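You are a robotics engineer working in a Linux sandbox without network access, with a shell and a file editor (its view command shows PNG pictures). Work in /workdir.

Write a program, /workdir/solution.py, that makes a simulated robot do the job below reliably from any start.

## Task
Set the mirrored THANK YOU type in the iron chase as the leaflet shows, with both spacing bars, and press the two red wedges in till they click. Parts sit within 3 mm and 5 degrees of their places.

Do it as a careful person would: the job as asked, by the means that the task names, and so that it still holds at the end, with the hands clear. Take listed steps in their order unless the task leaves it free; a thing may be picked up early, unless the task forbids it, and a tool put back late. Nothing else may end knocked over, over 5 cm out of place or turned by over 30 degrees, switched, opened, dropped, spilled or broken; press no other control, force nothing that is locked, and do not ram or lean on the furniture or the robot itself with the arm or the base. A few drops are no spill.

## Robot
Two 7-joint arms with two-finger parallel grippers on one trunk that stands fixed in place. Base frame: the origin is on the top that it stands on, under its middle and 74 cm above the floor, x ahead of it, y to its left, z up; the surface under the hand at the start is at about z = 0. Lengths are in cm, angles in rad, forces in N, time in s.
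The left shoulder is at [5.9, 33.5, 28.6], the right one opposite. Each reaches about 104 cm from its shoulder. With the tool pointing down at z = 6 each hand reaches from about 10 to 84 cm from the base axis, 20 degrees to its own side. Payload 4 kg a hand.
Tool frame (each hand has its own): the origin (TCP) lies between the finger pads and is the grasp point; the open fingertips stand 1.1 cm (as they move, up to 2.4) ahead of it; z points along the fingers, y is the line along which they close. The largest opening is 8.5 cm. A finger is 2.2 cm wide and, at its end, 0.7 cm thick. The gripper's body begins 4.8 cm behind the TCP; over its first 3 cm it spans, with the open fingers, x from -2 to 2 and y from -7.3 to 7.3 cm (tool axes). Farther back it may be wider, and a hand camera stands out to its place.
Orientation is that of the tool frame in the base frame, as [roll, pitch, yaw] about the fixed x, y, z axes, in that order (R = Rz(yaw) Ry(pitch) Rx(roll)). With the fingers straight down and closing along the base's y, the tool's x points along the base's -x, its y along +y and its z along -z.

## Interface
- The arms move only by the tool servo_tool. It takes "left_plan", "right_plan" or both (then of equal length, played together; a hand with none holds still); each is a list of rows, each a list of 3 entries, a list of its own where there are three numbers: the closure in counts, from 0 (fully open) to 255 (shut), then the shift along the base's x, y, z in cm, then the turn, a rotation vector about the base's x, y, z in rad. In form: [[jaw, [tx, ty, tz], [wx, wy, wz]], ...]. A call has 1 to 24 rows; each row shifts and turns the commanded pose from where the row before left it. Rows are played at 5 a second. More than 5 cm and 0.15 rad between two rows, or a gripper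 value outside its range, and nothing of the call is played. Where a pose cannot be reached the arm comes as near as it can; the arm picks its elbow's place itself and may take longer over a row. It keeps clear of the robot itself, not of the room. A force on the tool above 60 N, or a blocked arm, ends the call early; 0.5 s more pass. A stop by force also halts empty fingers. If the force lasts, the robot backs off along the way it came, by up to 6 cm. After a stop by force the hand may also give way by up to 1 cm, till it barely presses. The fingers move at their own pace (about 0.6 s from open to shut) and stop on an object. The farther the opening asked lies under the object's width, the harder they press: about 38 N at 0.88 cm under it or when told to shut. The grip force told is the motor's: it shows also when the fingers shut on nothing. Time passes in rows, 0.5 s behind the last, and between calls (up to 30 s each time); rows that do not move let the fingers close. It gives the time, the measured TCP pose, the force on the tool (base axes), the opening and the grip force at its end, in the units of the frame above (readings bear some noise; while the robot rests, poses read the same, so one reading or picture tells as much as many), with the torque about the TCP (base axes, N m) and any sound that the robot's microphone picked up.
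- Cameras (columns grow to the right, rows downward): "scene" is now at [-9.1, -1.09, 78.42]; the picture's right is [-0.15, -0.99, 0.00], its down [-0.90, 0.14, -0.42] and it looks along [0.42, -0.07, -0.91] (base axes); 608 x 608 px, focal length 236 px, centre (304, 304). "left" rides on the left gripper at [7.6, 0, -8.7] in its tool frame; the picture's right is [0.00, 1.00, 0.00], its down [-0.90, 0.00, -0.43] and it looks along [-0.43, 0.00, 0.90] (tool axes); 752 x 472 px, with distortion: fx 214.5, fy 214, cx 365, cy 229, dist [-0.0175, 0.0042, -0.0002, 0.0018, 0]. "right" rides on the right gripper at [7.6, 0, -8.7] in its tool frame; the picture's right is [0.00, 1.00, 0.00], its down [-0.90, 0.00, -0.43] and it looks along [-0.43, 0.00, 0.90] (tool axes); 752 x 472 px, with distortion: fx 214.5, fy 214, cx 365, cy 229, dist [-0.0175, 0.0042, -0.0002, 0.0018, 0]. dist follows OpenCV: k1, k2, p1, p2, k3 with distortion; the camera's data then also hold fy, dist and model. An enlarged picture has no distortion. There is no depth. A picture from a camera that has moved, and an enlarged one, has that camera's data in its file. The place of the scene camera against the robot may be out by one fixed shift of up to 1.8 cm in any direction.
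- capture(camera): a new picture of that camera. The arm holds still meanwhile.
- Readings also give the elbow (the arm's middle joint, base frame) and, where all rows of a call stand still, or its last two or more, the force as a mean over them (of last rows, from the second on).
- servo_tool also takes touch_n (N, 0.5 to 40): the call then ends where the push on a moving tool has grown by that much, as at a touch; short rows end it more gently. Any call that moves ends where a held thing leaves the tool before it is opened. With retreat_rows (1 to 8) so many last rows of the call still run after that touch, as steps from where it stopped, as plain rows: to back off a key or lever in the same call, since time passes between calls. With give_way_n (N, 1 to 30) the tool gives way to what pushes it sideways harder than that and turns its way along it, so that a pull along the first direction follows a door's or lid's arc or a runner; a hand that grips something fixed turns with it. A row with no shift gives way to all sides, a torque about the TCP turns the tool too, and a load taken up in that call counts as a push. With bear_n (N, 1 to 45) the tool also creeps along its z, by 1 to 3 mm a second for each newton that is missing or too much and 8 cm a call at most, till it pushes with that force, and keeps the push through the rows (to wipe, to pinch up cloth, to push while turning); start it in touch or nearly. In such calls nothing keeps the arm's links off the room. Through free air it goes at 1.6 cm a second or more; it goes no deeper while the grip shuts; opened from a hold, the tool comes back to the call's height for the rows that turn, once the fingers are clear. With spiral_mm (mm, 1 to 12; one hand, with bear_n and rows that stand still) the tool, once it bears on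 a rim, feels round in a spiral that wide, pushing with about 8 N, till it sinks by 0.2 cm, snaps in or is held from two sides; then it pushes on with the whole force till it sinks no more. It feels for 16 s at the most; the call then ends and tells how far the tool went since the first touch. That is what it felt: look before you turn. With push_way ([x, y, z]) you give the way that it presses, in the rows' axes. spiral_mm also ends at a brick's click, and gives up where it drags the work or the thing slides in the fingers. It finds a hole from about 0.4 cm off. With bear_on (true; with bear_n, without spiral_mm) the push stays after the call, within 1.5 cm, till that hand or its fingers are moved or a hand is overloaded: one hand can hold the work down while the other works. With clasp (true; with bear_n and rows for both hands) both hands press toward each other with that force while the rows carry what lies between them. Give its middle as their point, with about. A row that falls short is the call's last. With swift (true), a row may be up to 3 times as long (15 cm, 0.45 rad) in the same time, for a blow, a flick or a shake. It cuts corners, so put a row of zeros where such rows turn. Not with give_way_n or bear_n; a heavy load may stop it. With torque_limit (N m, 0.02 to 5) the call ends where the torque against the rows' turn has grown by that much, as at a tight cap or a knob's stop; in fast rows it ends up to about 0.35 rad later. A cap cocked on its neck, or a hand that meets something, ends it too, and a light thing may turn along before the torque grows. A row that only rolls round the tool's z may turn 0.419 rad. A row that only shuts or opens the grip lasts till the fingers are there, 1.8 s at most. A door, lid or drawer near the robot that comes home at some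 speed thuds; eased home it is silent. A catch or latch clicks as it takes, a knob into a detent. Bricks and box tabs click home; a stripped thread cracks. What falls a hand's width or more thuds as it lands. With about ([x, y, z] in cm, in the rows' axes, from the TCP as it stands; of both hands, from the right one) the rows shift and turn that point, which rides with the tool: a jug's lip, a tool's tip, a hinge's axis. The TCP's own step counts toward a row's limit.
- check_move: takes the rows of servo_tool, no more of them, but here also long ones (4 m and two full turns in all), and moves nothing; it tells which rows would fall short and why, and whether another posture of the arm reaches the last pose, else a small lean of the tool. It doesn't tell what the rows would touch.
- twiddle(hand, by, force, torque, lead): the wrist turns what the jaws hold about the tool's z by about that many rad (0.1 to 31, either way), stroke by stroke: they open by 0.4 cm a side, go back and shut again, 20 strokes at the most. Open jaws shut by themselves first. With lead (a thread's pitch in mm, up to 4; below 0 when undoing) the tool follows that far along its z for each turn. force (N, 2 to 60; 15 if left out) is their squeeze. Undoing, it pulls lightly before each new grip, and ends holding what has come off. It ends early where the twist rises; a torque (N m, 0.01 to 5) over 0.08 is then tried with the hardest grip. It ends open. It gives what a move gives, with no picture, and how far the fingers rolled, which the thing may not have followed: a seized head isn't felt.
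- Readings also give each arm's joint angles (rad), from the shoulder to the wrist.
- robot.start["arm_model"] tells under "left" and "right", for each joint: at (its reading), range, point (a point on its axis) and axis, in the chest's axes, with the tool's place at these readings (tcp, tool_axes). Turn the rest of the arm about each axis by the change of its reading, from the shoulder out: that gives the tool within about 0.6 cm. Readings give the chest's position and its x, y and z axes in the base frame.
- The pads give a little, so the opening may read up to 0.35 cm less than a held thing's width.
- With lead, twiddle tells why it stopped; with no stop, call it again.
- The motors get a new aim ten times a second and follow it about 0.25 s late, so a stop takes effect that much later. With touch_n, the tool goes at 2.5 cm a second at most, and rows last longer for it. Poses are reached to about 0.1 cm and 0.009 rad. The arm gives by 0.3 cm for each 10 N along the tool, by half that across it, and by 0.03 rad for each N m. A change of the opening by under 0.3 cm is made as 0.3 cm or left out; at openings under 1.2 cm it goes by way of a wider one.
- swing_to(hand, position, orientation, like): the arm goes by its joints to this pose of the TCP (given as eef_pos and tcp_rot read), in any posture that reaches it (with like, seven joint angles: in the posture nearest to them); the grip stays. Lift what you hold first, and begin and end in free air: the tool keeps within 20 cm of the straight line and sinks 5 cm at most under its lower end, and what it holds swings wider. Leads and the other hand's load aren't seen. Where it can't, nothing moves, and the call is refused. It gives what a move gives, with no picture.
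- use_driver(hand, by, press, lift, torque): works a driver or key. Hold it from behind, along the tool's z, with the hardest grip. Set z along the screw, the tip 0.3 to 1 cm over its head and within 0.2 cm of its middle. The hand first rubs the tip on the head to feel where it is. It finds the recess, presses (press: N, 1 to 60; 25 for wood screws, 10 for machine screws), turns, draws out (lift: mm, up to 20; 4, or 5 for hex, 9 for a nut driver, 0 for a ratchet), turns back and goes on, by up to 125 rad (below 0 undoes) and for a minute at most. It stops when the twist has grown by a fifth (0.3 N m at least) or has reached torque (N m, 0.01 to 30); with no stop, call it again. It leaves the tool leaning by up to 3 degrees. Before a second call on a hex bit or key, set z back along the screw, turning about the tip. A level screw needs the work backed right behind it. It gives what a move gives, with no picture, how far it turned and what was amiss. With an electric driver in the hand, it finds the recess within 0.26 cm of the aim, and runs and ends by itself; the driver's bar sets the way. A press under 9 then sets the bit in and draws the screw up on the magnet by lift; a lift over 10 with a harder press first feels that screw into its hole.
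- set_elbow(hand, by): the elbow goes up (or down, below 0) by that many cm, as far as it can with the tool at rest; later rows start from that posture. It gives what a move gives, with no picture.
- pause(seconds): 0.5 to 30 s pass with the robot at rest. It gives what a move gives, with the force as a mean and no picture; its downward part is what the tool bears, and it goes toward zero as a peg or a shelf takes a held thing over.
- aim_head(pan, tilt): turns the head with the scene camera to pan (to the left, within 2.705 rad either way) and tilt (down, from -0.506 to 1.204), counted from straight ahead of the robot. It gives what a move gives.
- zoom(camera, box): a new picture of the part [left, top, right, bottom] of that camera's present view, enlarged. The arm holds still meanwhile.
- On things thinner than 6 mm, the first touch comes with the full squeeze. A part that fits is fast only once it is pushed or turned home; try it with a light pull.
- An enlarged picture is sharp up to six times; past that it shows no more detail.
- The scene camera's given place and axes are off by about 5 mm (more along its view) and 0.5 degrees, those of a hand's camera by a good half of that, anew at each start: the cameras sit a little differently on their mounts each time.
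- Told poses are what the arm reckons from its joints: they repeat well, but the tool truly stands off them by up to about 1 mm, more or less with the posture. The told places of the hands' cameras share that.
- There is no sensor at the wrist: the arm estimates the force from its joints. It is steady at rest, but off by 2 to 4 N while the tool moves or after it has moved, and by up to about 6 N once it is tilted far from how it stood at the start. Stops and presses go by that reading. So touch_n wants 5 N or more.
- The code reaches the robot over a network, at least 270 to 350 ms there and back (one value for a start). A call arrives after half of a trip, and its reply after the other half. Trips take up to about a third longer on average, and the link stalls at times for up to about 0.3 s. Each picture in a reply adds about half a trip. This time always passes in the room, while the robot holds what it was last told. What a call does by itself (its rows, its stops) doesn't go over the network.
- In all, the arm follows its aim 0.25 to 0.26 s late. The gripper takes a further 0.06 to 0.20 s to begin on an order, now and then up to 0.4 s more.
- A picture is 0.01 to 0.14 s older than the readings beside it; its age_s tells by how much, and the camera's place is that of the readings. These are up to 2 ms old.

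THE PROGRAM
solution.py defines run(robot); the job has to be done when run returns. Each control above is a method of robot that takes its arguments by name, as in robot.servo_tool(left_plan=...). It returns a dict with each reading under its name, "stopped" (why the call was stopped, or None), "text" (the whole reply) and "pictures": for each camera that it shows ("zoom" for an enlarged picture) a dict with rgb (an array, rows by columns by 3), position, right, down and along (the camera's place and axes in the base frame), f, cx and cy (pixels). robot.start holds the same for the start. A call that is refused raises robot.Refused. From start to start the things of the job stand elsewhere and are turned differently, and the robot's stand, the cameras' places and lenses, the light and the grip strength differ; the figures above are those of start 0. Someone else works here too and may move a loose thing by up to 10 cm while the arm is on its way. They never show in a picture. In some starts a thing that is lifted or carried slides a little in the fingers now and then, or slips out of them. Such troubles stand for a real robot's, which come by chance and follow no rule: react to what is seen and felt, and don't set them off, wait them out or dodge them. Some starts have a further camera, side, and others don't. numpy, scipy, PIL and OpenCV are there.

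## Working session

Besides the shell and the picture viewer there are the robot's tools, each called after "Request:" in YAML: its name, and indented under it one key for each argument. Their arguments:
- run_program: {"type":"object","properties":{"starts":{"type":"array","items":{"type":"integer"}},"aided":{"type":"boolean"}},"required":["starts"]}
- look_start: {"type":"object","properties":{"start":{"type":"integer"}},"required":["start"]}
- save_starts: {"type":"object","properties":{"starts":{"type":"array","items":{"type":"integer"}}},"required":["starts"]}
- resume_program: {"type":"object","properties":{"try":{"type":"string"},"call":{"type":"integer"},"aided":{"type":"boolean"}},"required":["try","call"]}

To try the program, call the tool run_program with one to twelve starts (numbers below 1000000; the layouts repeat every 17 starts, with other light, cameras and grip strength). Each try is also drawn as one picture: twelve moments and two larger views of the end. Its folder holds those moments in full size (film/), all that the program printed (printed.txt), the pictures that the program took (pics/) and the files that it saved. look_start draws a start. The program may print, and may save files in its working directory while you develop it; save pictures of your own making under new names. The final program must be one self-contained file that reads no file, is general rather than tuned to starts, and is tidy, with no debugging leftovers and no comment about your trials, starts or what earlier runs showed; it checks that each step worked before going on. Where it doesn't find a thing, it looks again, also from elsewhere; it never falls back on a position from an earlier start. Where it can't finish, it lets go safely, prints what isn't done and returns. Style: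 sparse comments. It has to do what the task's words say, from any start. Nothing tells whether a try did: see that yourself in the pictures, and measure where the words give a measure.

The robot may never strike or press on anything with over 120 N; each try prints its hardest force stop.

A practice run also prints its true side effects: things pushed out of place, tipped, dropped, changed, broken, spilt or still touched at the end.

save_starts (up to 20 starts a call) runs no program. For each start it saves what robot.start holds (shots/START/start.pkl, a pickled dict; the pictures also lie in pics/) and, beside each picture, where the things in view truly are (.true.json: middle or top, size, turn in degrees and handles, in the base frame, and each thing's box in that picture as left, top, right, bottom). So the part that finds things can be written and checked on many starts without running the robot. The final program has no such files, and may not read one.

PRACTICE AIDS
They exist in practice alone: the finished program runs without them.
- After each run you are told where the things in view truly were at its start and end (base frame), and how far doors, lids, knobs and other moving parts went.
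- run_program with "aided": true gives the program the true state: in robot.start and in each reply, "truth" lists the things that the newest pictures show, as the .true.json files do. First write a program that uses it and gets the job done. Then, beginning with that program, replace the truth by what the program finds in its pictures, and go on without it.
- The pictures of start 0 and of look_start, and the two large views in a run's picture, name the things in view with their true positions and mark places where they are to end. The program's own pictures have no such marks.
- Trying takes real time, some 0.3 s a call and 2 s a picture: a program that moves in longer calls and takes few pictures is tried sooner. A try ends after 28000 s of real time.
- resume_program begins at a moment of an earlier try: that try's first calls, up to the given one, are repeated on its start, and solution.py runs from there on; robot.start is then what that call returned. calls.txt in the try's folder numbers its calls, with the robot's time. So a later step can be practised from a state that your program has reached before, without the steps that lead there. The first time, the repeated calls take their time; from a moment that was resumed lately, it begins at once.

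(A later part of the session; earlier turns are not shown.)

```bash
cd /workdir; cat src/c_vision.py src/d_table.py
```

```text
# ---------------------------------------------------------------- pictures

class Picture:
    def __init__(self, data):
        self.rgb = data["rgb"].astype(np.float32)
        axes = Rotation.from_matrix(np.stack([data[k] for k in ("right", "down", "along")], 1))
        self.camera = self.told = pose(data["position"], axes.as_matrix())
        self.focal = data["f"]
        self.centre = np.array([data["cx"], data["cy"]]) - 0.5
        self.size = np.array(self.rgb.shape[1::-1])
        self.hidden = np.zeros(self.rgb.shape[:2], np.uint8)

    @property
    def eye(self):
        return self.camera[:3, 3]

    def project(self, points, camera=None):
        local = carry(inverse(self.camera if camera is None else camera), points)
        return local[..., :2] / np.maximum(local[..., 2:], 1e-3) * self.focal + self.centre

    def scale(self, point):
        return self.focal / np.linalg.norm(point - self.eye)

    def sample(self, pixels, image=None):
        pixels = np.clip(pixels, -9, 9999).astype(np.float32)
        return cv2.remap(self.rgb if image is None else image, pixels, None, cv2.INTER_LINEAR,
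                         borderMode=cv2.BORDER_REPLICATE)

    def hide(self, solids):
        for corners in solids:
            pixels = np.clip(self.project(corners), -3e4, 3e4).astype(np.int32)
            cv2.fillConvexPoly(self.hidden, cv2.convexHull(pixels), 1)
        self.hidden = cv2.dilate(self.hidden, np.ones((5, 5), np.uint8))

    def shows(self, pixels, border=4):
        inside = np.all((pixels >= border) & (pixels < self.size - border), -1)
        index = np.clip(pixels, 0, self.size - 1).astype(int)
        return inside & (self.hidden[index[..., 1], index[..., 0]] == 0)

    def holds(self, points):
        pixels = self.project(points)
        return bool(np.all((pixels >= 0) & (pixels < self.size)))

    def plan_view(self, plane, half, cell):
        """Resample the square round a plane's origin as seen from straight above it."""
        steps = np.arange(-half, half + 1) * cell
        pixels = self.project(carry(plane, lifted(np.stack(np.meshgrid(steps, steps), -1), 0)))
        blur = 0.4 * cell * self.scale(plane[:3, 3])
        source = cv2.GaussianBlur(self.rgb, (0, 0), blur) if blur > 0.6 else self.rgb
        return self.sample(pixels, source), pixels


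def tones(rgb):
    return np.log(rgb + 12) @ TONES.T


def coarse_match(picture, shapes, guess, reach, swing, cell=0.1):
    """Slide and turn each shape's outline over the picture. Gives (score, shape, pose), best first."""
    level = shapes[0].height
    plane = guess @ pose((0, 0, level))
    slide = int(math.ceil(reach / cell))
    half = slide + int((max(s.radius for s in shapes) + 2.5) / cell)
    view, pixels = picture.plan_view(plane, half, cell)
    seen = picture.shows(pixels)
    tone = cv2.GaussianBlur(tones(view), (0, 0), 0.8)
    slope = np.stack([cv2.Sobel(tone, -1, 1, 0), cv2.Sobel(tone, -1, 0, 1)], -1) / 8
    slope /= np.linalg.norm(slope, axis=-1, keepdims=True) + EDGE_FLOOR[:, None]
    angles = np.arange(24) * math.tau / 24
    fit = np.einsum("yxkd,db->kbyx", slope, np.float32([np.cos(angles), np.sin(angles)]))
    fit[CREASE] = np.abs(fit[CREASE])
    fit = np.where(seen, np.maximum(fit, 0) ** 2, np.float32(0.2)).astype(np.float32)
    windows = sliding_window_view(fit, (2 * slide + 1,) * 2, (2, 3))
    eye = carry(inverse(guess), picture.eye)
    found = []
    for shape in shapes:
        span = min(swing, math.pi / shape.symmetry)
        count = 2 * int(math.ceil(span * shape.radius / (1.6 * cell))) + 1
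        best = (-1.0, shape, guess)
        for yaw in np.linspace(-span, span, count):
            frame = pose(yaw=yaw)
            points, tangents, kinds = shape.edges(carry(inverse(frame), eye))
            if len(points) < 8:
                continue
            keep = np.linspace(0, len(points) - 1, min(len(points), 110)).astype(int)
            ends = carry(frame, [points[keep], points[keep] + 0.01 * tangents[keep]])
            flat = eye[:2] + (ends[..., :2] - eye[:2]) * (eye[2] - level) / (eye[2] - ends[..., 2:])
            way = flat[1] - flat[0]
            bins = np.rint(np.arctan2(way[:, 0], -way[:, 1]) * 24 / math.tau).astype(int) % 24
            at = np.clip(np.rint(flat[0] / cell).astype(int) + half - slide, 0, 2 * (half - slide))
            score = np.tensordot(EDGE_WEIGHT[kinds[keep]], windows[kinds[keep], bins, at[:, 1], at[:, 0]], 1)
            score /= EDGE_WEIGHT[kinds[keep]].sum()
            row, column = np.unravel_index(score.argmax(), score.shape)
            if score[row, column] > best[0]:
                place = ((column - slide) * cell, (row - slide) * cell, 0)
                best = (float(score[row, column]), shape, guess @ pose(place, yaw=yaw))
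        found.append(best)
    return sorted(found, key=lambda item: -item[0])


def trace_edges(picture, shape, frame, reach):
    """Look for each model edge point along its normal in the picture."""
    points, tangents, kinds = shape.edges(carry(inverse(frame), picture.eye))
    pixels = picture.project(carry(frame, points))
    keep = picture.shows(pixels)
    if keep.sum() < 8:
        return None
    points, tangents, kinds, pixels = points[keep], tangents[keep], kinds[keep], pixels[keep]
    way = picture.project(carry(frame, points + 0.01 * tangents)) - pixels
    way /= np.linalg.norm(way, axis=1, keepdims=True) + 1e-9
    inward = way[:, ::-1] * [1, -1]
    steps = np.arange(-int(2 * reach) - 6, int(2 * reach) + 7) / 2
    lines = pixels[:, None] + steps[:, None] * inward[:, None]
    spread = np.clip(0.03 * picture.scale(frame[:3, 3]), 0.5, 2.5)
    profile = np.mean([picture.sample(lines + k * spread * way[:, None]) for k in (-1, -0.5, 0, 0.5, 1)], 0)
    strength = np.linalg.norm(gaussian_filter1d(profile, 1.6, 1, order=1), axis=2)
    strength /= np.sqrt(profile.mean((1, 2))[:, None] + 10)
    rise = gaussian_filter1d(tones(profile), 3.0, 1, order=1)[np.arange(len(kinds)), :, kinds]
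    gate = np.where(kinds[:, None] == CREASE, 1, np.clip(rise / 0.008, 0, 1))
    peak = (strength >= np.roll(strength, 1, 1)) & (strength > np.roll(strength, -1, 1))
    merit = np.sqrt(strength) * gate * peak * np.exp(-0.5 * (steps / reach) ** 2) * (np.abs(steps) <= reach)
    best, rows = np.clip(merit.argmax(1), 1, len(steps) - 2), np.arange(len(kinds))
    before, top, after = (strength[rows, best + k] for k in (-1, 0, 1))
    shift = steps[best] + 0.25 * (before - after) / np.minimum(before - 2 * top + after, -1e-6)
    hit = (merit[rows, best] > 0) & (top * gate[rows, best] > 0.07)
    return dict(points=points[hit], pixels=(pixels + shift[:, None] * inward)[hit], normals=inward[hit],
                kinds=kinds[hit], tried=kinds)


def edge_errors(picture, frame, edges, camera=None):
    return np.sum((picture.project(carry(frame, edges["points"]), camera) - edges["pixels"]) * edges["normals"], 1)


class Sighting:
    def __init__(self, shape, frame, support, picture, edges):
        self.shape, self.pose, self.support, self.picture, self.edges = shape, frame, support, picture, edges


def fine_fit(picture, shape, guess, slack, start=None, first=0.16):
    """Fit a pose to the picture's edges; slack is how far it may stray from the guess, in six axes."""
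    scale = picture.scale(guess[:3, 3])
    change = np.zeros(6)
    if start is not None:
        lead = inverse(guess) @ start
        change = np.r_[lead[:3, 3], rotvec(lead[:3, :3])]
    for reach in (first, 0.6 * first, 0.06, 0.04):
        reach = max(reach * scale, 1.6)
        edges = trace_edges(picture, shape, guess @ offset(change), reach)
        if edges is None or len(edges["points"]) < 8:
            return Sighting(shape, guess, 0.0, picture, None)
        for _ in range(4):
            errors = edge_errors(picture, guess @ offset(change), edges)
            slopes = np.stack([edge_errors(picture, guess @ offset(change + 1e-4 * e), edges) - errors
                               for e in np.eye(6)], 1) / 1e-4
            weights = EDGE_WEIGHT[edges["kinds"]] / (1 + (errors / (0.3 * reach)) ** 2) / max(1, 0.3 * reach) ** 2
            stiffness = 1 / np.square(slack)
            change -= np.linalg.solve(slopes.T * weights @ slopes + np.diag(stiffness),
                                      slopes.T @ (weights * errors) + stiffness * change)
    frame = guess @ offset(change)
    close = np.abs(edge_errors(picture, frame, edges)) < max(0.9, 0.022 * scale)
    support = EDGE_WEIGHT[edges["kinds"][close]].sum() / EDGE_WEIGHT[edges["tried"]].sum()
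    total = len(shape.edges(carry(inverse(frame), picture.eye))[0])
    support *= min(1.0, len(edges["tried"]) / (shape.least_seen * total))
    return Sighting(shape, frame, float(support), picture, edges)


def fit_mount(sightings, mount):
    """Find how a hand camera sits on its mount from several sightings of one thing at rest."""
    first = sightings[0].pose
    rest = pose([*first[:2, 3], 0], yaw=heading(first))

    def errors(x):
        frame = rest @ offset([x[6], x[7], x[8], 0, 0, x[9]])
        parts = [edge_errors(s.picture, frame, s.edges, s.picture.told @ offset(x[:6])) for s in sightings]
        soft = np.concatenate(parts)
        soft = np.sign(soft) * np.sqrt(np.log1p(soft ** 2) + 0.01 * np.abs(soft))
        return np.r_[soft, x[:6] / MOUNT_SLACK, x[8] / 0.005]

    x = least_squares(errors, np.r_[mount, np.zeros(4)], x_scale=np.r_[MOUNT_SLACK, 0.1, 0.1, 0.1, 0.01]).x
    return x[:6], rest @ offset([x[6], x[7], x[8], 0, 0, x[9]])


def locate(picture, shape, guess, reach, swing=0.12, slack=ON_TABLE, first=0.16):
    """Find a shape within some reach of where it is expected, trying other heights and leans if need be."""
    cell = 0.1 if shape.radius < 4 else 0.15
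    leads = [sign * slack[k] * np.eye(6)[k] for k in (2, 3, 4) if slack[k] > 0.1 for sign in (-1, 1)]
    best = fine_fit(picture, shape, guess, slack, None, 0.1)
    for lead in [np.zeros(6)] + leads:
        if best.support >= 0.85:
            break
        start = coarse_match(picture, [shape], guess @ offset(lead), reach, swing, cell)[0][2]
        fit = fine_fit(picture, shape, guess, slack, start, first)
        if fit.support > best.support + 0.06:
            best = fit
    return best


def redness(sighting):
    shape = sighting.shape
    top = lifted(rectangle(*shape.size[:2]) * np.linspace(0.2, 0.8, 4)[:, None, None], shape.height)
    colour = np.log(sighting.picture.sample(sighting.picture.project(carry(sighting.pose, top))) + 12)
    return float(np.median(colour @ [1, -1.5, 0.5]))


def has_its_colour(sighting):
    low, high = {BAR: (0.08, 0.55), WEDGE: (0.12, 9)}.get(sighting.shape, (-9, 0.5))
    return low < redness(sighting) < high


def identify(picture, place, reach=1.5, slack=ON_TABLE):
    """The part that stands near a place, as far as the picture tells."""
    guess = pose(place)
    options = (coarse_match(picture, list(BLOCKS.values()), guess, reach, math.pi)[:3]
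               + coarse_match(picture, [WEDGE], guess, reach, math.pi)
               + coarse_match(picture, [BAR], guess, 6.5, math.pi, 0.2))
    fits = [fine_fit(picture, shape, frame, slack, first=0.25 if shape is BAR else 0.16)
            for score, shape, frame in options if score > 0.3]
    log("    id", place[:2], [(o[1].name, round(o[0], 2)) for o in options], [(s.shape.name, round(s.support, 2), round(redness(s), 2)) for s in fits], level=2)  #DBG
    return max(filter(has_its_colour, fits), key=lambda s: s.support, default=None)


def find_chase(picture, place, shape=CHASE, reach=3.0):
    score, _, frame = coarse_match(picture, [shape], pose(place), reach, math.pi, 0.25)[0]
    log("    chase?", place[:2], score, level=2)  #DBG
    if score < 0.3:
        return None
    return max((locate(picture, shape, frame @ pose(yaw=k * math.pi / 2), 0.8, 0.03, ROUGH, 0.3) for k in range(4)),
               key=lambda s: s.support)


# ---------------------------------------------------------------- the table

CELL = 0.5
CORNER = np.array([-15.0, -80.0])
POSTS = np.array([[6, 33, 7.0], [6, -33, 7.0], [0, 0, 4.6]])  # the arms' bases and the head's pole: x, y, berth
CELLS = lifted(np.stack(np.meshgrid(np.arange(200), np.arange(400), indexing="ij"), -1) * CELL + CORNER, 0)


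def disc(radius):
    steps = np.arange(-int(radius / CELL), int(radius / CELL) + 1) * CELL
    return (np.hypot(*np.meshgrid(steps, steps)) <= radius).astype(np.uint8)


def grown(mask, radius):
    return cv2.dilate(mask.astype(np.uint8), disc(radius)) > 0


def shrunk(mask, radius):
    return ~grown(~mask, radius)


def spread(values, kernel):
    return cv2.filter2D(values.astype(np.float32), -1, kernel.astype(np.float32) / kernel.sum())


def ring_kernel(inner, outer):
    hole = disc(inner)
    return disc(outer) - np.pad(hole, (len(disc(outer)) - len(hole)) // 2)


def peaks(response, least, apart):
    tops = (response >= cv2.dilate(response, disc(apart))) & (response > least)
    found = []
    for point in CELLS[tops][np.argsort(-response[tops])]:
        if all(np.linalg.norm(point - other) > apart for other in found):
            found.append(point)
    return found


def footprint(points):
    mask = np.zeros(CELLS.shape[:2], np.uint8)
    index = np.int32(np.rint((points[:, :2] - CORNER) / CELL))
    return cv2.fillConvexPoly(mask, cv2.convexHull(index[:, ::-1].copy()), 1) > 0


def on_level(point, eye, z):
    """Where the sight line through a point meets a level."""
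    return eye + (point - eye) * (z - eye[2]) / (point[..., 2:] - eye[2])


def joined(mask, seeds):
    """The patches of a mask that reach the seeds, or its largest patch."""
    count, labels = cv2.connectedComponents(shrunk(mask, 0.5).astype(np.uint8), connectivity=4)
    votes = np.bincount(labels[seeds] if seeds.any() else labels.ravel(), minlength=count)
    votes[0] = 0
    return mask & grown((votes >= (20 if seeds.any() else max(votes.max(), 1)))[labels], 0.75)


class TableView:
    """A picture laid out on the table's plane and sorted into green top, glare and the rest."""

    def __init__(self, picture, known):
        pixels = picture.project(CELLS)
        colour = picture.sample(pixels, cv2.GaussianBlur(picture.rgb, (0, 0), 0.8))
        self.eye, self.seen = picture.eye, picture.shows(pixels)
        self.light = np.log(colour[..., 1] + 12)
        green = np.log(colour + 12) @ [-0.7, 1, -0.3]
        self.glare = self.seen & (colour.min(-1) > 205) & (colour[..., 1] > 248)
        sample = green[known & self.seen & ~self.glare]
        level = np.clip(np.median(sample) - 0.075, -0.05, 0.07) if len(sample) > 200 else 0.06
        self.plain = self.seen & (green > level) & (colour[..., 0] < 246)

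    def on_top(self, points, z):
        steep = [p for p in points if np.linalg.norm(p[:2] - self.eye[:2]) < 1.4 * self.eye[2]]
        return [on_level(p, self.eye, z) * [1, 1, 0] for p in steep]

    def spots(self, free, least):
        """Places where something small stands on the table."""
        around = ring_kernel(3.0, 5.0)
        taken = self.seen & ~self.plain & ~self.glare
        response = spread(taken, disc(1.25)) - spread(taken, around)
        response *= (spread(free, around) > 0.25) & shrunk(self.seen, 2.0)
        return self.on_top(peaks(response, least, 2.6), 1.1)

    def frames(self, free):
        """Places with a light patch inside a dark ring."""
        dark = cv2.erode(self.light.astype(np.float32), disc(0.75))
        response = spread(dark, disc(4.5)) - spread(dark, ring_kernel(6.5, 8.0))
        response *= (spread(free, ring_kernel(11.0, 14.0)) > 0.4) & (spread(self.seen, disc(8.5)) > 0.9)
        return self.on_top(peaks(response, 0.2, 6.0)[:3], 1.5)


class Table:
    def __init__(self):
        self.top = np.zeros(CELLS.shape[:2], bool)
        self.free, self.ground = self.top, None

    @property
    def wall(self):
        """The y of the table's left edge, where a wall may rise."""
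        return CELLS[shrunk(self.free, 1.0)][:, 1].max() + 1.0

    def add_overview(self, picture):
        view = TableView(picture, self.top)
        self.top = self.top | joined(view.plain | grown(shrunk(view.glare, 5.0), 5.0), self.top)
        self.mark_free(shrunk(self.top, 2.5))

    def add(self, picture):
        view = TableView(picture, self.free)
        self.mark_free(joined(view.plain | (view.glare & shrunk(self.top, 0.5)), self.free))
        return view

    def mark_free(self, mask):
        self.free, self.ground = self.free | mask, None

    def mark_taken(self, mask):
        self.free, self.ground = self.free & ~mask, None

    def heights(self, things):
        """How high the hand has to stay over each cell. Wide unknown things count as tall."""
        if self.ground is None:
            taken = grown(shrunk(~self.free & (CELLS[..., 0] > 0), 0.75), 1.0)
            wide = grown(shrunk(taken, 4.5), 6.0) & grown(taken, 1.5)
            depth = cv2.distanceTransform(wide.astype(np.uint8), cv2.DIST_L2, 3) * CELL
            self.ground = np.maximum(7.5 * taken, wide * np.minimum(6 + 4 * depth, 29))
            self.ground[CELLS[..., 1] > self.wall - 1.5] = 99
        heights = self.ground.copy()
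        for corners in things:
            cells = grown(footprint(corners), 0.5)
            heights[cells] = np.maximum(heights[cells], corners[:, 2].max() + 0.3)
        return heights


def intrusion(heights, points):
    """How deep points reach into the things on the table and the robot's own posts."""
    index = np.clip(np.rint((points[..., :2] - CORNER) / CELL).astype(int), 0, np.array(heights.shape) - 1)
    crowding = (POSTS[:, 2] - np.linalg.norm(points[..., None, :2] - POSTS[:, :2], axis=-1)).max(-1)
    crowding = np.maximum(crowding * (points[..., 2] < 42), 0).max(-1)
    return np.clip(heights[index[..., 0], index[..., 1]] - points[..., 2], 0, 10).sum(-1) + 8 * crowding ** 2 + 3 * crowding
```

```bash
cd /workdir; cat src/e_arm.py src/f_bench.py
```

```text
# ---------------------------------------------------------------- the arms

POINT_DOWN = np.diag([1.0, -1.0, -1.0])
OPEN, MOST_ROWS = 8.52, 24
NEAREST, FARTHEST = 25.6, 71.8
LEAST_LEAN, LEFT_SWIVEL = 0.22, -0.42


class Trouble(Exception):
    """A step did not work out."""


class Blocked(Trouble):
    """A move was not begun."""


def tool_pose(place, yaw, tilt=0.0):
    return pose(place, turn(UP * yaw) @ POINT_DOWN @ turn([0, tilt, 0]))


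def raised(frame, by):
    return shifted(frame, UP * by)


def tip_reach(opening):
    """How far the fingertips stand ahead of the TCP; they swing on an arc."""
    return math.sqrt(5.7 ** 2 - (opening / 2 - 0.55) ** 2) - 3.26


def fingertips(opening):
    half = opening / 2
    return box((-1.1, 1.1), (-half - 0.75, -half, half, half + 0.75), (tip_reach(opening),))


def hand_points(opening):
    """Points on the hull of the fingers, the camera and the wrist, in the tool frame."""
    half = opening / 2
    wrist = [(4.8 * math.cos(a), 4.8 * math.sin(a), z) for a in np.arange(6) * math.tau / 6 for z in (-11, -21, -31)]
    return np.r_[fingertips(opening), box((-1.1, 1.1), (-half - 1.8, half + 1.8), (tip_reach(opening) - 2.5,)),
                 box((-2, 2), np.array([-1, 1]) * max(half + 3.2, 6.0), (-5.0,)),
                 box((6.5, 9.5), (-3, 0, 3), (-7.5,)), wrist]


def finger_solids(opening):
    """Convex pieces of the gripper that hide things from its camera, in the tool frame."""
    half, tip = opening / 2, tip_reach(opening)
    solids = [box((-3.8, 3.8), (-3.8, 3.8), (-6.0, -9.0))]
    for side in (-1, 1):
        solids.append(box((-1.2, 1.2), (side * (half - 0.04), side * (half + 0.9)), (tip + 0.1, tip - 3.8)))
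        solids.append(box((-0.9, 0.9), (side * half, side * (half + 1.6)), (tip - 1.5, tip - 3.8)))
        solids.append(np.r_[box((-2, 2), (side * half, side * (half + 3.2)), (tip - 3.6,)),
                            box((-2, 2), (0, side * 7.3), (-7.5,))])
    return solids


def between(first, second, share):
    spin = rotvec(second[:3, :3] @ first[:3, :3].T)
    return pose(first[:3, 3] + share * (second[:3, 3] - first[:3, 3]), turn(share * spin) @ first[:3, :3])


def thinned(poses):
    """As many of the poses as fit into one call."""
    return [poses[i] for i in np.unique(np.linspace(len(poses) - 1, 0, MOST_ROWS).round().astype(int))]


class Link:
    def __init__(self, robot):
        self.robot, self.reading, self.clicks = robot, dict(robot.start), 0

    def ask(self, control, **arguments):
        try:
            return getattr(self.robot, control)(**arguments)
        except self.robot.Refused as refusal:
            raise Trouble(str(refusal)) from None

    def call(self, control, **arguments):
        self.reading.update(self.ask(control, **arguments))
        self.clicks += bool(re.search(r"heard:.*(snap|click)", self.reading["text"]))
        return self.reading["stopped"]

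    def zoom(self, camera, region):
        return self.ask("zoom", camera=camera, box=list(region))["pictures"]["zoom"]

    def overview(self):
        return Picture(self.ask("capture", camera="scene")["pictures"]["scene"])


class Arm:
    def __init__(self, link, side):
        self.link, self.side = link, side
        model = link.robot.start["arm_model"][side]
        points = np.array(model["point"] + [model["tcp"]]) + link.reading["chest position"]
        self.shoulder = np.array([*points[0, :2], points[1, 2]])
        self.upper, self.fore, self.hand = (np.linalg.norm(points[i + 2] - points[i]) for i in (1, 3, 5))
        self.mirror = -np.sign(model["axis"][0][2])
        self.lens = Picture(link.robot.start["pictures"][side])
        self.camera = inverse(self.pose) @ self.lens.told
        self.mount, self.calibrated = np.zeros(6), False
        self.aim, self.opening = self.pose, OPEN
        self.load = None

    @property
    def pose(self):
        reading = self.link.reading
        return pose(reading[self.side + "_eef_pos"],
                    Rotation.from_euler("xyz", reading[self.side + "_tcp_rot"]).as_matrix())

    @property
    def width(self):
        return self.link.reading[self.side + "_grip_width"]

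    @property
    def angles(self):
        return np.array(self.link.reading[self.side + "_joint angles"])

    def wrist(self, tool):
        return tool[:3, 3] - self.hand * tool[:3, 2] - self.shoulder

    def bearing(self, point):
        return math.atan2(point[1] - self.shoulder[1], point[0] - self.shoulder[0])

    def polar(self, radius, bearing, z):
        return np.array([self.shoulder[0] + radius * math.cos(bearing), self.shoulder[1] + radius * math.sin(bearing), z])

    def posture(self, tool):
        """The joint angles for a pose with the elbow straight up."""
        wrist = self.wrist(tool)
        azimuth = math.atan2(wrist[1], wrist[0])
        bend = math.acos((wrist @ wrist - self.upper ** 2 - self.fore ** 2) / (2 * self.upper * self.fore))
        lean = (math.atan2(math.hypot(*wrist[:2]), wrist[2])
                - math.atan2(self.fore * math.sin(bend), self.upper + self.fore * math.cos(bend)))
        rest = (turn(UP * azimuth) @ turn([0, lean + bend, 0])).T @ tool[:3, :3]
        roll, spin = math.atan2(rest[1, 2], rest[0, 2]), math.atan2(-rest[2, 1], rest[2, 0])
        return [-self.mirror * azimuth, lean, 0, bend, -self.mirror * roll, math.acos(np.clip(rest[2, 2], -1, 1)),
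                self.mirror * spin]

    def can_reach(self, tool):
        if not NEAREST <= np.linalg.norm(self.wrist(tool)) <= FARTHEST:
            return False
        azimuth, lean, _, _, roll, pitch, spin = self.posture(tool)
        return abs(azimuth) < 2.0 and lean > 0.12 and abs(roll) < 1.3 and pitch < 1.9 and abs(spin) < 2.7

    def room(self, wrist):
        """Below 1 where the wrist crowds the shoulder or the upper arm stands so upright that it may flip."""
        folded = (NEAREST + 0.5) ** 2 - wrist[2] ** 2
        upright = self.fore ** 2 - (self.upper * math.cos(LEAST_LEAN) - wrist[2]) ** 2
        return math.hypot(*wrist[:2]) / max(math.sqrt(max(folded, 0)),
                                            self.upper * math.sin(LEAST_LEAN) + math.sqrt(max(upright, 0)))

    def eased(self, tool):
        """The pose moved toward or away from the shoulder's axis till the arm has neither to crowd nor to strain."""
        wrist = self.wrist(tool)
        most = math.sqrt(max((FARTHEST - 0.5) ** 2 - wrist[2] ** 2, 1)) / math.hypot(*wrist[:2])
        return shifted(tool, wrist * [1, 1, 0] * (min(max(1.0, 1 / self.room(wrist)), most) - 1))

    def elbow(self):
        """How far the elbow stands left of and above the line from shoulder to wrist, and how level that line is."""
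        wrist = self.wrist(self.pose)
        axis = wrist / np.linalg.norm(wrist)
        level = math.hypot(*axis[:2])
        side = np.cross(UP, axis) / level
        elbow = np.array(self.link.reading[self.side + "_elbow"]) - self.shoulder
        return elbow @ side, elbow @ np.cross(axis, side), level

    def mind_elbow(self):
        """Keep the left elbow leaning away from the wall beside it, and the right one up."""
        across, over, level = self.elbow()
        by = 0.0
        if self.side == "left" and across < 0:
            if abs(math.atan2(across, over) - LEFT_SWIVEL) > 0.14:
                by = level * (math.hypot(across, over) * math.cos(LEFT_SWIVEL) - over)
        elif abs(across) > 8:
            by = 30.0
        if abs(by) >= 0.5:
            with contextlib.suppress(Trouble):
                self.link.call("set_elbow", hand=self.side, by=round(by, 1))
            log("   elbow", round(across, 1), "by", round(by, 1), self.link.reading[self.side + "_elbow"], self.angles, level=2)  #DBG

    def tuck_elbow(self):
        """Turn the hand till the elbow has come over to the right."""
        for _ in range(3):
            if self.elbow()[0] > -2:
                self.sweep(np.array(self.route([self.aim @ pose(yaw=-0.8)])))

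    def unflip(self):
        """Get out of the posture in which the shoulder is bent backward."""
        if self.angles[1] < 0:
            with contextlib.suppress(Trouble):
                self.link.call("swing_to", hand=self.side, position=self.aim[:3, 3].tolist(), like=self.posture(self.aim),
                               orientation=Rotation.from_matrix(self.aim[:3, :3]).as_euler("xyz").tolist())
            self.aim = self.pose
            log("  unflip", self.angles)  #DBG

    def coordinates(self, tool):
        wrist = self.wrist(tool)
        azimuth = math.atan2(wrist[1], wrist[0])
        axis = np.cross(-UP, tool[:3, 2])
        tilt = axis * math.acos(np.clip(-tool[2, 2], -1, 1)) / (np.linalg.norm(axis) + 1e-12)
        spin = wrap(heading(turn(-tilt) @ tool[:3, :3]) - azimuth)
        here = np.allclose(tool[:3, :3], self.aim[:3, :3]) and gap(tool, self.aim) < 1
        if here and abs(spin) > 2.2 and spin * self.mirror * self.angles[6] > 0:
            spin -= math.copysign(math.tau, spin)
        return np.array([*wrist[:2], tool[2, 3], *tilt[:2], spin])

    def path(self, start, goal, step):
        """Poses along a straight way that bends round the shoulder and keeps the last joint off its stops."""
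        first, last = self.coordinates(start), self.coordinates(goal)
        rooms = [min(1.0, self.room(self.wrist(t))) for t in (start, goal)]

        def at(share):
            x, y, z, *tilt, spin = first + share * (last - first)
            axes = turn([*tilt, 0]) @ turn(UP * (math.atan2(y, x) + spin)) @ POINT_DOWN
            rise = z - self.hand * axes[2, 2] - self.shoulder[2]
            swell = max(1.0, np.interp(share, (0, 1), rooms) / self.room((x, y, rise)))
            return pose(self.shoulder + [x * swell, y * swell, rise] + self.hand * axes[:, 2], axes)

        shares = np.linspace(0, 1, 17)
        fine = np.array([at(s) for s in shares])
        shifts = np.linalg.norm(np.diff(fine[:, :3, 3], axis=0), axis=1)
        turns = np.linalg.norm(np.diff(fine[:, :3, :3], axis=0), axis=(1, 2)) / math.sqrt(2)
        cost = np.r_[0, np.cumsum(np.maximum(shifts / step, turns / 0.125) + 1e-9)]
        count = math.ceil(cost[-1])
        weights = np.r_[0.4, np.ones(count), 0.4] if count > 1 else np.ones(1)
        return [at(s) for s in np.interp(np.cumsum(weights) / weights.sum() * cost[-1], cost, shares)]

    def route(self, goals, step=4.0):
        poses = [self.aim]
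        for goal in goals:
            poses += self.path(poses[-1], goal, step)
        return poses[1:]

    def rows(self, poses):
        """Rounded steps through the poses, and the poses that they add up to."""
        jaw = int(round(np.interp(self.opening, (0, 2.92, 3.52, 5.24, OPEN), (255, 167, 150, 100, 0))))
        rows, track = [], [self.aim]
        for goal in poses:
            last = track[-1]
            shift = np.round(goal[:3, 3] - last[:3, 3], 2)
            spin = np.round(rotvec(goal[:3, :3] @ last[:3, :3].T), 3)
            rows.append([jaw, shift.tolist(), spin.tolist()])
            track.append(pose(last[:3, 3] + shift, turn(spin) @ last[:3, :3]))
        return rows, track

    def play(self, poses, **options):
        """Run through the poses. Gives why the arm stopped early, or None."""
        for part in np.array_split(np.array(poses), math.ceil(len(poses) / MOST_ROWS)):
            rows, track = self.rows(part)
            stopped = self.link.call("servo_tool", **{self.side + "_plan": rows}, **options)
            self.aim = track[-1]
            if stopped:
                log("   stop:", stopped[:110], self.link.reading[self.side + "_force"])  #DBG
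                line = [between(a, b, s) for a, b in zip(track, track[1:]) for s in np.linspace(0, 1, 21)]
                now = self.pose
                self.aim = min(line, key=lambda p: np.linalg.norm((p - now) * [10, 10, 10, 1]))
                if np.linalg.norm(self.aim[:3, 3] - now[:3, 3]) > 0.4:
                    self.aim = now
                return stopped
        return None

    def move(self, *goals, step=4.0):
        self.follow(self.route(goals, step))

    def follow(self, poses):
        """Move through free air."""
        stopped = self.play(poses)
        miss = np.linalg.norm(self.pose[:3, 3] - self.aim[:3, 3])
        log("   miss", 10 * (self.pose[:3, 3] - self.aim[:3, 3]), self.angles, level=2 if miss < 0.15 else 1)  #DBG
        if stopped or miss > 0.6:
            self.aim = self.pose
            raise Trouble(stopped or "the arm fell short")
        self.aim = between(self.aim, self.pose, 0.25)

    def sweep(self, poses):
        """Follow a long way in stages, as the elbow drifts while the hand turns."""
        turned = np.cumsum(np.linalg.norm(np.diff(poses[:, :3, :3], axis=0), axis=(1, 2))) / math.sqrt(2)
        for stage in np.split(poses, np.flatnonzero(np.diff(turned // 0.8)) + 1):
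            self.follow(stage)
            self.mind_elbow()

    def feel(self, *goals, step=0.5, force=7.0):
        """Move till something is touched. Gives whether it was."""
        return bool(self.play(thinned(self.route(goals, step)), touch_n=force))

    def grip(self, opening):
        self.opening = min(max(opening, 0), OPEN)
        self.play([self.aim])

    def clear_of_robot(self, poses):
        try:
            reply = self.link.ask("check_move", **{self.side + "_plan": self.rows(thinned(poses))[0]})
        except Trouble:
            return False
        if "fall short" in reply["text"]: log("   check:", reply["text"][:200])  #DBG
        return "fall short" not in reply["text"]

    def look_at(self, points=None):
        """An undistorted picture, enlarged as far as it still holds the given points."""
        size = self.lens.size
        low, high = np.zeros(2), size
        if points is not None:
            pixels = np.clip(self.lens.project(points, self.pose @ self.camera @ offset(self.mount)), 0, size)
            low, high = pixels.min(0), pixels.max(0)
        half = size / 2 * np.clip(np.max((high - low) / size), 1 / 6, 1)
        middle = np.clip((low + high) / 2, half, size - half)
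        region = [int(round(v)) for v in (*(middle - half), *(middle + half))]
        picture = Picture(self.link.zoom(self.side, region))
        picture.told = self.pose @ self.camera
        picture.camera = picture.told @ offset(self.mount)
        picture.hide([carry(self.pose, s) for s in finger_solids(self.width)])
        return picture


# ---------------------------------------------------------------- looking round and getting about

ROWS = (("K", "N", "A", "H", "T"), ("heart", "U", "O", "Y", "star"))
CARRY_Z, HIGH_Z = 4.0, 33.0
FOUND, SURE = 0.68, 0.8


class Part:
    def __init__(self, shape, frame, quality):
        self.shape, self.pose, self.quality = shape, frame, quality
        self.failed = []


class Slot:
    """A part's place in the chase, with the lowest level that the fingertips may have there."""

    def __init__(self, shape, x, y, tips, last=False):
        self.shape, self.pose, self.tips, self.last = shape, pose((x, y, FLOOR)), tips, last
        self.done, self.failed = False, []


def within(shape, frame, place):
    return bool(np.all(np.abs(carry(inverse(frame), place))[:2] < shape.size[:2] / 2 + 0.4))


def laid_flat(frame, z=0.0):
    return pose([*frame[:2, 3], z], yaw=heading(frame))


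def lay_out():
    slots, y = [], HEAD_Y
    for row, tips in zip(ROWS, (RIM + 0.15, FLOOR + BAR.height + 0.15)):
        x = -INNER_X
        for name in row:
            width = BLOCKS[name].size[0]
            slots.append(Slot(BLOCKS[name], x + width / 2, y - BLOCK_DEPTH / 2, tips, name == row[-1]))
            x += width
        slots.append(Slot(BAR, 0, y - BLOCK_DEPTH - BAR.size[1] / 2, RIM + 0.13))
        y -= BLOCK_DEPTH + BAR.size[1]
    return slots + [Slot(WEDGE, x * np.mean(NOTCH_X), (y + NOTCH_Y) / 2, FLOOR + BAR.height + 0.1) for x in (-1, 1)]


class Bench:
    """What is known of the table, and the arms' ways across it."""

    def __init__(self, robot):
        self.link = Link(robot)
        self.left, self.right = self.arms = [Arm(self.link, side) for side in ("left", "right")]
        self.table, self.slots = Table(), lay_out()
        self.chase, self.astray, self.loose, self.parked = None, False, [], None

    def contents(self, but=None):
        return [(s.shape, self.chase @ s.pose) for s in self.slots if s.done and s is not but]

    def heights(self, but=None):
        things = [(p.shape, p.pose) for p in self.loose if p is not but]
        if self.chase is not None:
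            things += [(CHASE, self.chase)] + self.contents()
        return self.table.heights([carry(frame, shape.corners) for shape, frame in things])

    def lacking(self, least):
        wanted = [s.shape for s in self.slots if not s.done]
        return [shape for shape in set(wanted)
                if sum(p.shape is shape and p.quality >= least for p in self.loose) < wanted.count(shape)]

    def account_for(self, shape, frame, eye):
        """A known thing no longer counts as an unknown obstacle."""
        corners = carry(frame, shape.hull(0.8))
        self.table.mark_free(footprint(np.r_[corners, on_level(corners, eye, 0)]))

    def note(self, sighting):
        frame = laid_flat(sighting.pose)
        rivals = [p for p in self.loose
                  if within(p.shape, p.pose, frame[:3, 3]) or within(sighting.shape, frame, p.pose[:3, 3])]
        if all(p.quality < sighting.support for p in rivals):
            part = Part(sighting.shape, frame, sighting.support)
            part.failed = [key for p in rivals if gap(p.pose, frame) < 1 for key in p.failed]
            self.loose = [p for p in self.loose if p not in rivals] + [part]
            self.account_for(sighting.shape, frame, sighting.picture.eye)
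            log("  found", sighting.shape.name, ps(frame), round(sighting.support, 2))  #DBG

    def explained(self, place):
        things = [(p.shape, p.pose) for p in self.loose if p.quality >= SURE]
        if self.chase is not None:
            things.append((CHASE, self.chase))
        return any(within(shape, frame, place) for shape, frame in things)

    def look_round(self, arm, least=0.47, near=None):
        """Map what a hand camera shows and make out the things in it that are not yet known."""
        view = self.table.add(arm.look_at())
        if self.chase is None:
            self.look_for_chase(arm, view)
        spots = [s for s in view.spots(self.table.free, least) if near is None or np.linalg.norm(s - near) < 16]
        while (spots := [s for s in spots if not self.explained(s)]) and (near is not None or self.lacking(SURE)):
            group = [s for s in spots if np.linalg.norm(s - spots[0]) < 0.4 * view.eye[2]]
            picture = arm.look_at(np.concatenate([s + box((-3.5, 3.5), (-3.5, 3.5), (0, 2)) for s in group]))
            for spot in (s for s in group if not self.explained(s)):
                sighting = identify(picture, spot, slack=self.slack(arm))
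                if sighting and sighting.shape is BAR and not picture.holds(carry(sighting.pose, BAR.hull(3.0))):
                    if sighting.support >= 0.25 and BAR in self.lacking(SURE):
                        whole = arm.look_at(spot + box((-13, 13), (-13, 13), (0,)))
                        sighting = identify(whole, sighting.pose[:3, 3] * [1, 1, 0], slack=self.slack(arm))
                if sighting and sighting.support >= FOUND:
                    self.note(sighting)
            spots = [s for s in spots if not any(s is g for g in group)]

    def look_for_chase(self, arm, view):
        for place in view.frames(self.table.free):
            sighting = find_chase(arm.look_at(place + box((-11, 11), (-11, 11), (0, 2))), place)
            log("  chase", sighting and (ps(sighting.pose), sighting.support))  #DBG
            if sighting and sighting.support >= FOUND + 0.05:
                self.chase = laid_flat(sighting.pose)
                self.account_for(CHASE, self.chase, view.eye)
                return

    @staticmethod
    def slack(arm):
        return ON_TABLE if arm.calibrated else ROUGH

    def outermost(self, radius, margin):
        """The bearing farthest to the left at which the left hand keeps clear of the table's edge."""
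        return math.asin(np.clip((self.table.wall - margin - self.left.shoulder[1]) / radius, -0.7, 0.96))

    def viewpoints(self):
        for radius, z, tilt, lag in ((40, 33, 0, 0), (49, 31, 0.3, 0.3), (31, 30, -0.25, 0.15)):
            first = self.outermost(radius, 16) - lag
            for arm, bearings in ((self.left, np.arange(first, -1.45, -0.55)), (self.right, (0.4 - lag, 1.0 - lag))):
                for bearing in bearings:
                    yield arm, arm.eased(tool_pose(arm.polar(radius, bearing, z), bearing, tilt))

    def survey(self, enough):
        for count, (arm, view) in enumerate(self.viewpoints()):
            if enough(count):
                return
            with contextlib.suppress(Trouble):
                self.travel(arm, view, OPEN)
                log(" view", arm.side, view[:3, 3])  #DBG
                self.look_round(arm, 0.47 if count < 6 else 0.3)
                if count in (0, 2):
                    self.table.add_overview(self.link.overview())
                if count == 0 and arm is self.left:
                    arm.tuck_elbow()

    def first_look(self):
        self.table.add_overview(Picture(self.link.robot.start["pictures"]["scene"]))
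        for arm in self.arms:
            self.look_round(arm)
        self.survey(lambda count: count >= 2 and self.chase is not None
                    and not self.lacking(SURE if count < 6 else FOUND))

    def park(self, arm):
        if self.parked is not arm:
            bearing = min(0.9, self.outermost(41, 16)) if arm is self.left else -0.6
            self.go(arm, arm.eased(tool_pose(arm.polar(41, bearing, 42), bearing)))
            if arm is self.right:
                arm.unflip()
            self.parked = arm

    def travel(self, arm, goal, opening=None):
        self.park(self.right if arm is self.left else self.left)
        if opening is not None:
            arm.opening = opening
        self.go(arm, goal)

    def go(self, arm, goal):
        """Take the clearest of a few ways to a pose, keeping a load low."""
        points = hand_points(max(arm.opening, arm.width))
        if arm.load:
            points = np.r_[points, carry(inverse(arm.load.grip), arm.load.shape.corners)]
        heights = self.heights()

        def at_least(tool, z):
            rise = max(0.0, z - carry(tool, points)[:, 2].min())
            return arm.eased(raised(tool, rise)) if rise > 0 and z > CARRY_Z else raised(tool, rise)

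        def hub(tool):
            place = np.array([np.clip(tool[0, 3], 20, 36), *tool[1:3, 3]])
            bearing, spin = arm.bearing(place), np.clip(arm.coordinates(tool)[5], -2.5, 2.5)
            radius = min(np.linalg.norm((place - arm.shoulder)[:2]), 68)
            return arm.eased(tool_pose(arm.polar(radius, bearing, place[2]), bearing + spin))

        ways = []
        for level, penalty in zip((CARRY_Z, 9.0, HIGH_Z - 2), (0, 2, 12) if arm.load else (1, 0, 3)):
            out, back = [at_least(arm.aim, min(level, 9.0))], [at_least(goal, min(level, 9.0)), goal]
            if level > 9:
                out, back = out + [at_least(arm.aim, level)], [at_least(goal, level)] + back
            for middle in ([], [hub(back[0])], [hub(out[-1])], [hub(out[-1]), hub(back[0])]):
                poses = np.array(arm.route(out + middle + back))
                swept = np.einsum("nij,pj->npi", poses[:, :3, :3], points) + poses[:, None, :3, 3]
                stretch = max(np.linalg.norm(arm.wrist(p)) for p in poses) - FARTHEST - 0.5
                cost = intrusion(heights, swept).sum() + 0.1 * len(poses) + penalty + 50 * (stretch > 0)
                ways.append((cost, poses))
        ways.sort(key=lambda way: way[0])
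        for cost, poses in ways[:6]:
            if cost < ways[0][0] + 15 and arm.clear_of_robot(poses):
                swept = np.einsum("nij,pj->npi", poses[:, :3, :3], points) + poses[:, None, :3, 3]  #DBG
                each = intrusion(heights, swept[:, :, None]); worst = np.unravel_index(each.argmax(), each.shape)  #DBG
                if each.max() > 0.5: log("   worst", round(each.max(), 1), "row", worst[0], "of", len(poses), points[worst[1]], "at", swept[worst])  #DBG
                log("   go", arm.side, goal[:3, 3], "cost", round(cost - 0.1 * len(poses), 1), "top", poses[:, 2, 3].max().round(1), level=1 if cost - 0.1 * len(poses) > 3 else 2)  #DBG
                return arm.sweep(poses)
        raise Blocked("there is no clear way")

    def vantages(self, arm, target, z):
        """For each of several headings, a pose from which the camera looks down on a place."""
        heights, points, found = self.heights(), hand_points(OPEN), []
        for spin in (0.0, 0.8, -0.8, 1.6, -1.6, 2.4, -2.4):
            yaw = arm.bearing(target) + spin
            ahead = np.array([math.cos(yaw), math.sin(yaw), 0])
            for rise, back in itertools.product((0, 4, 8, 12), (4, 0, 8)):
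                view = tool_pose(target * [1, 1, 0] - back * ahead + UP * (z + rise), yaw)
                if arm.can_reach(view) and intrusion(heights, carry(view, points)) < 1:
                    found.append((spin, view))
                    break
        return found

    def sight_chase(self, arm, reach=0.6):
        """Measure the chase from where the hand is now."""
        others = self.contents()
        if arm.load:
            others.append((arm.load.shape, arm.pose @ inverse(arm.load.grip)))
        shape = CHASE.among(self.chase, others)
        picture = arm.look_at(carry(self.chase, CHASE.hull(reach)))
        sighting = locate(picture, shape, self.chase, reach, 0.05, self.slack(arm), 0.25)
        stayed = np.abs(carry(inverse(self.chase) @ sighting.pose, CHASE.corners) - CHASE.corners)[:, :2].max() < 0.3
        log("  chase", ps(sighting.pose), round(sighting.support, 2), level=2 if sighting.support > .6 and gap(sighting.pose, self.chase) < .1 else 1)  #DBG
        self.astray = sighting.support < (0.45 if stayed or not arm.calibrated else FOUND)
        if self.astray:
            raise Trouble("the chase is not where it was")
        if arm.calibrated:
            self.chase = between(self.chase, sighting.pose, np.clip(2 * sighting.support - 1, 0.2, 0.7) if stayed else 1)
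        return sighting

    def find_chase_again(self, arm):
        """Look for the chase from above, near where it stood."""
        place = self.chase[:3, 3]
        for _, view in self.vantages(arm, place, 18.0)[:3]:
            self.travel(arm, view, OPEN)
            picture = arm.look_at(place + box((-20, 20), (-20, 20), (0,)))
            sighting = find_chase(picture, place, CHASE.among(self.chase, self.contents()), 11.0)
            log("  chase again", sighting and (ps(sighting.pose), sighting.support))  #DBG
            if sighting and sighting.support >= FOUND:
                self.chase, self.astray = laid_flat(sighting.pose), False
                return

    def calibrate(self, arm):
        """See the chase from three sides to find how the hand camera sits."""
        views = sorted(self.vantages(arm, self.chase[:3, 3], 10.0), key=lambda v: v[0])
        if len(views) < 2:
            raise Trouble("the chase is out of reach")
        sightings = []
        for index in np.unique(np.linspace(0, len(views) - 1, 3).round().astype(int)):
            self.travel(arm, views[index][1], OPEN)
            sightings.append(self.sight_chase(arm, 1.2))
        if not self.contents():
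            # From afar the empty chase looks much the same turned round.
            others = [[locate(s.picture, CHASE, s.pose @ pose(yaw=k * math.pi / 2), 0.8, 0.03, ROUGH, 0.3)
                       for s in sightings] for k in (1, 2, 3)]
            log(" headings", [round(sum(s.support for s in group), 2) for group in [sightings] + others])  #DBG
            sightings = max([sightings] + others, key=lambda group: sum(s.support for s in group))
        for _ in range(2):
            arm.mount, self.chase = fit_mount(sightings, arm.mount)
            for s in sightings:
                s.picture.camera = s.picture.told @ offset(arm.mount)
            again = [fine_fit(s.picture, s.shape, self.chase, ON_TABLE) for s in sightings]
            sightings = [new if new.edges else old for old, new in zip(sightings, again)]
        arm.calibrated = True
        log(" mount", arm.side, arm.mount * 1000, ps(self.chase), [(ps(s.pose), round(s.support, 2)) for s in sightings])  #DBG
```

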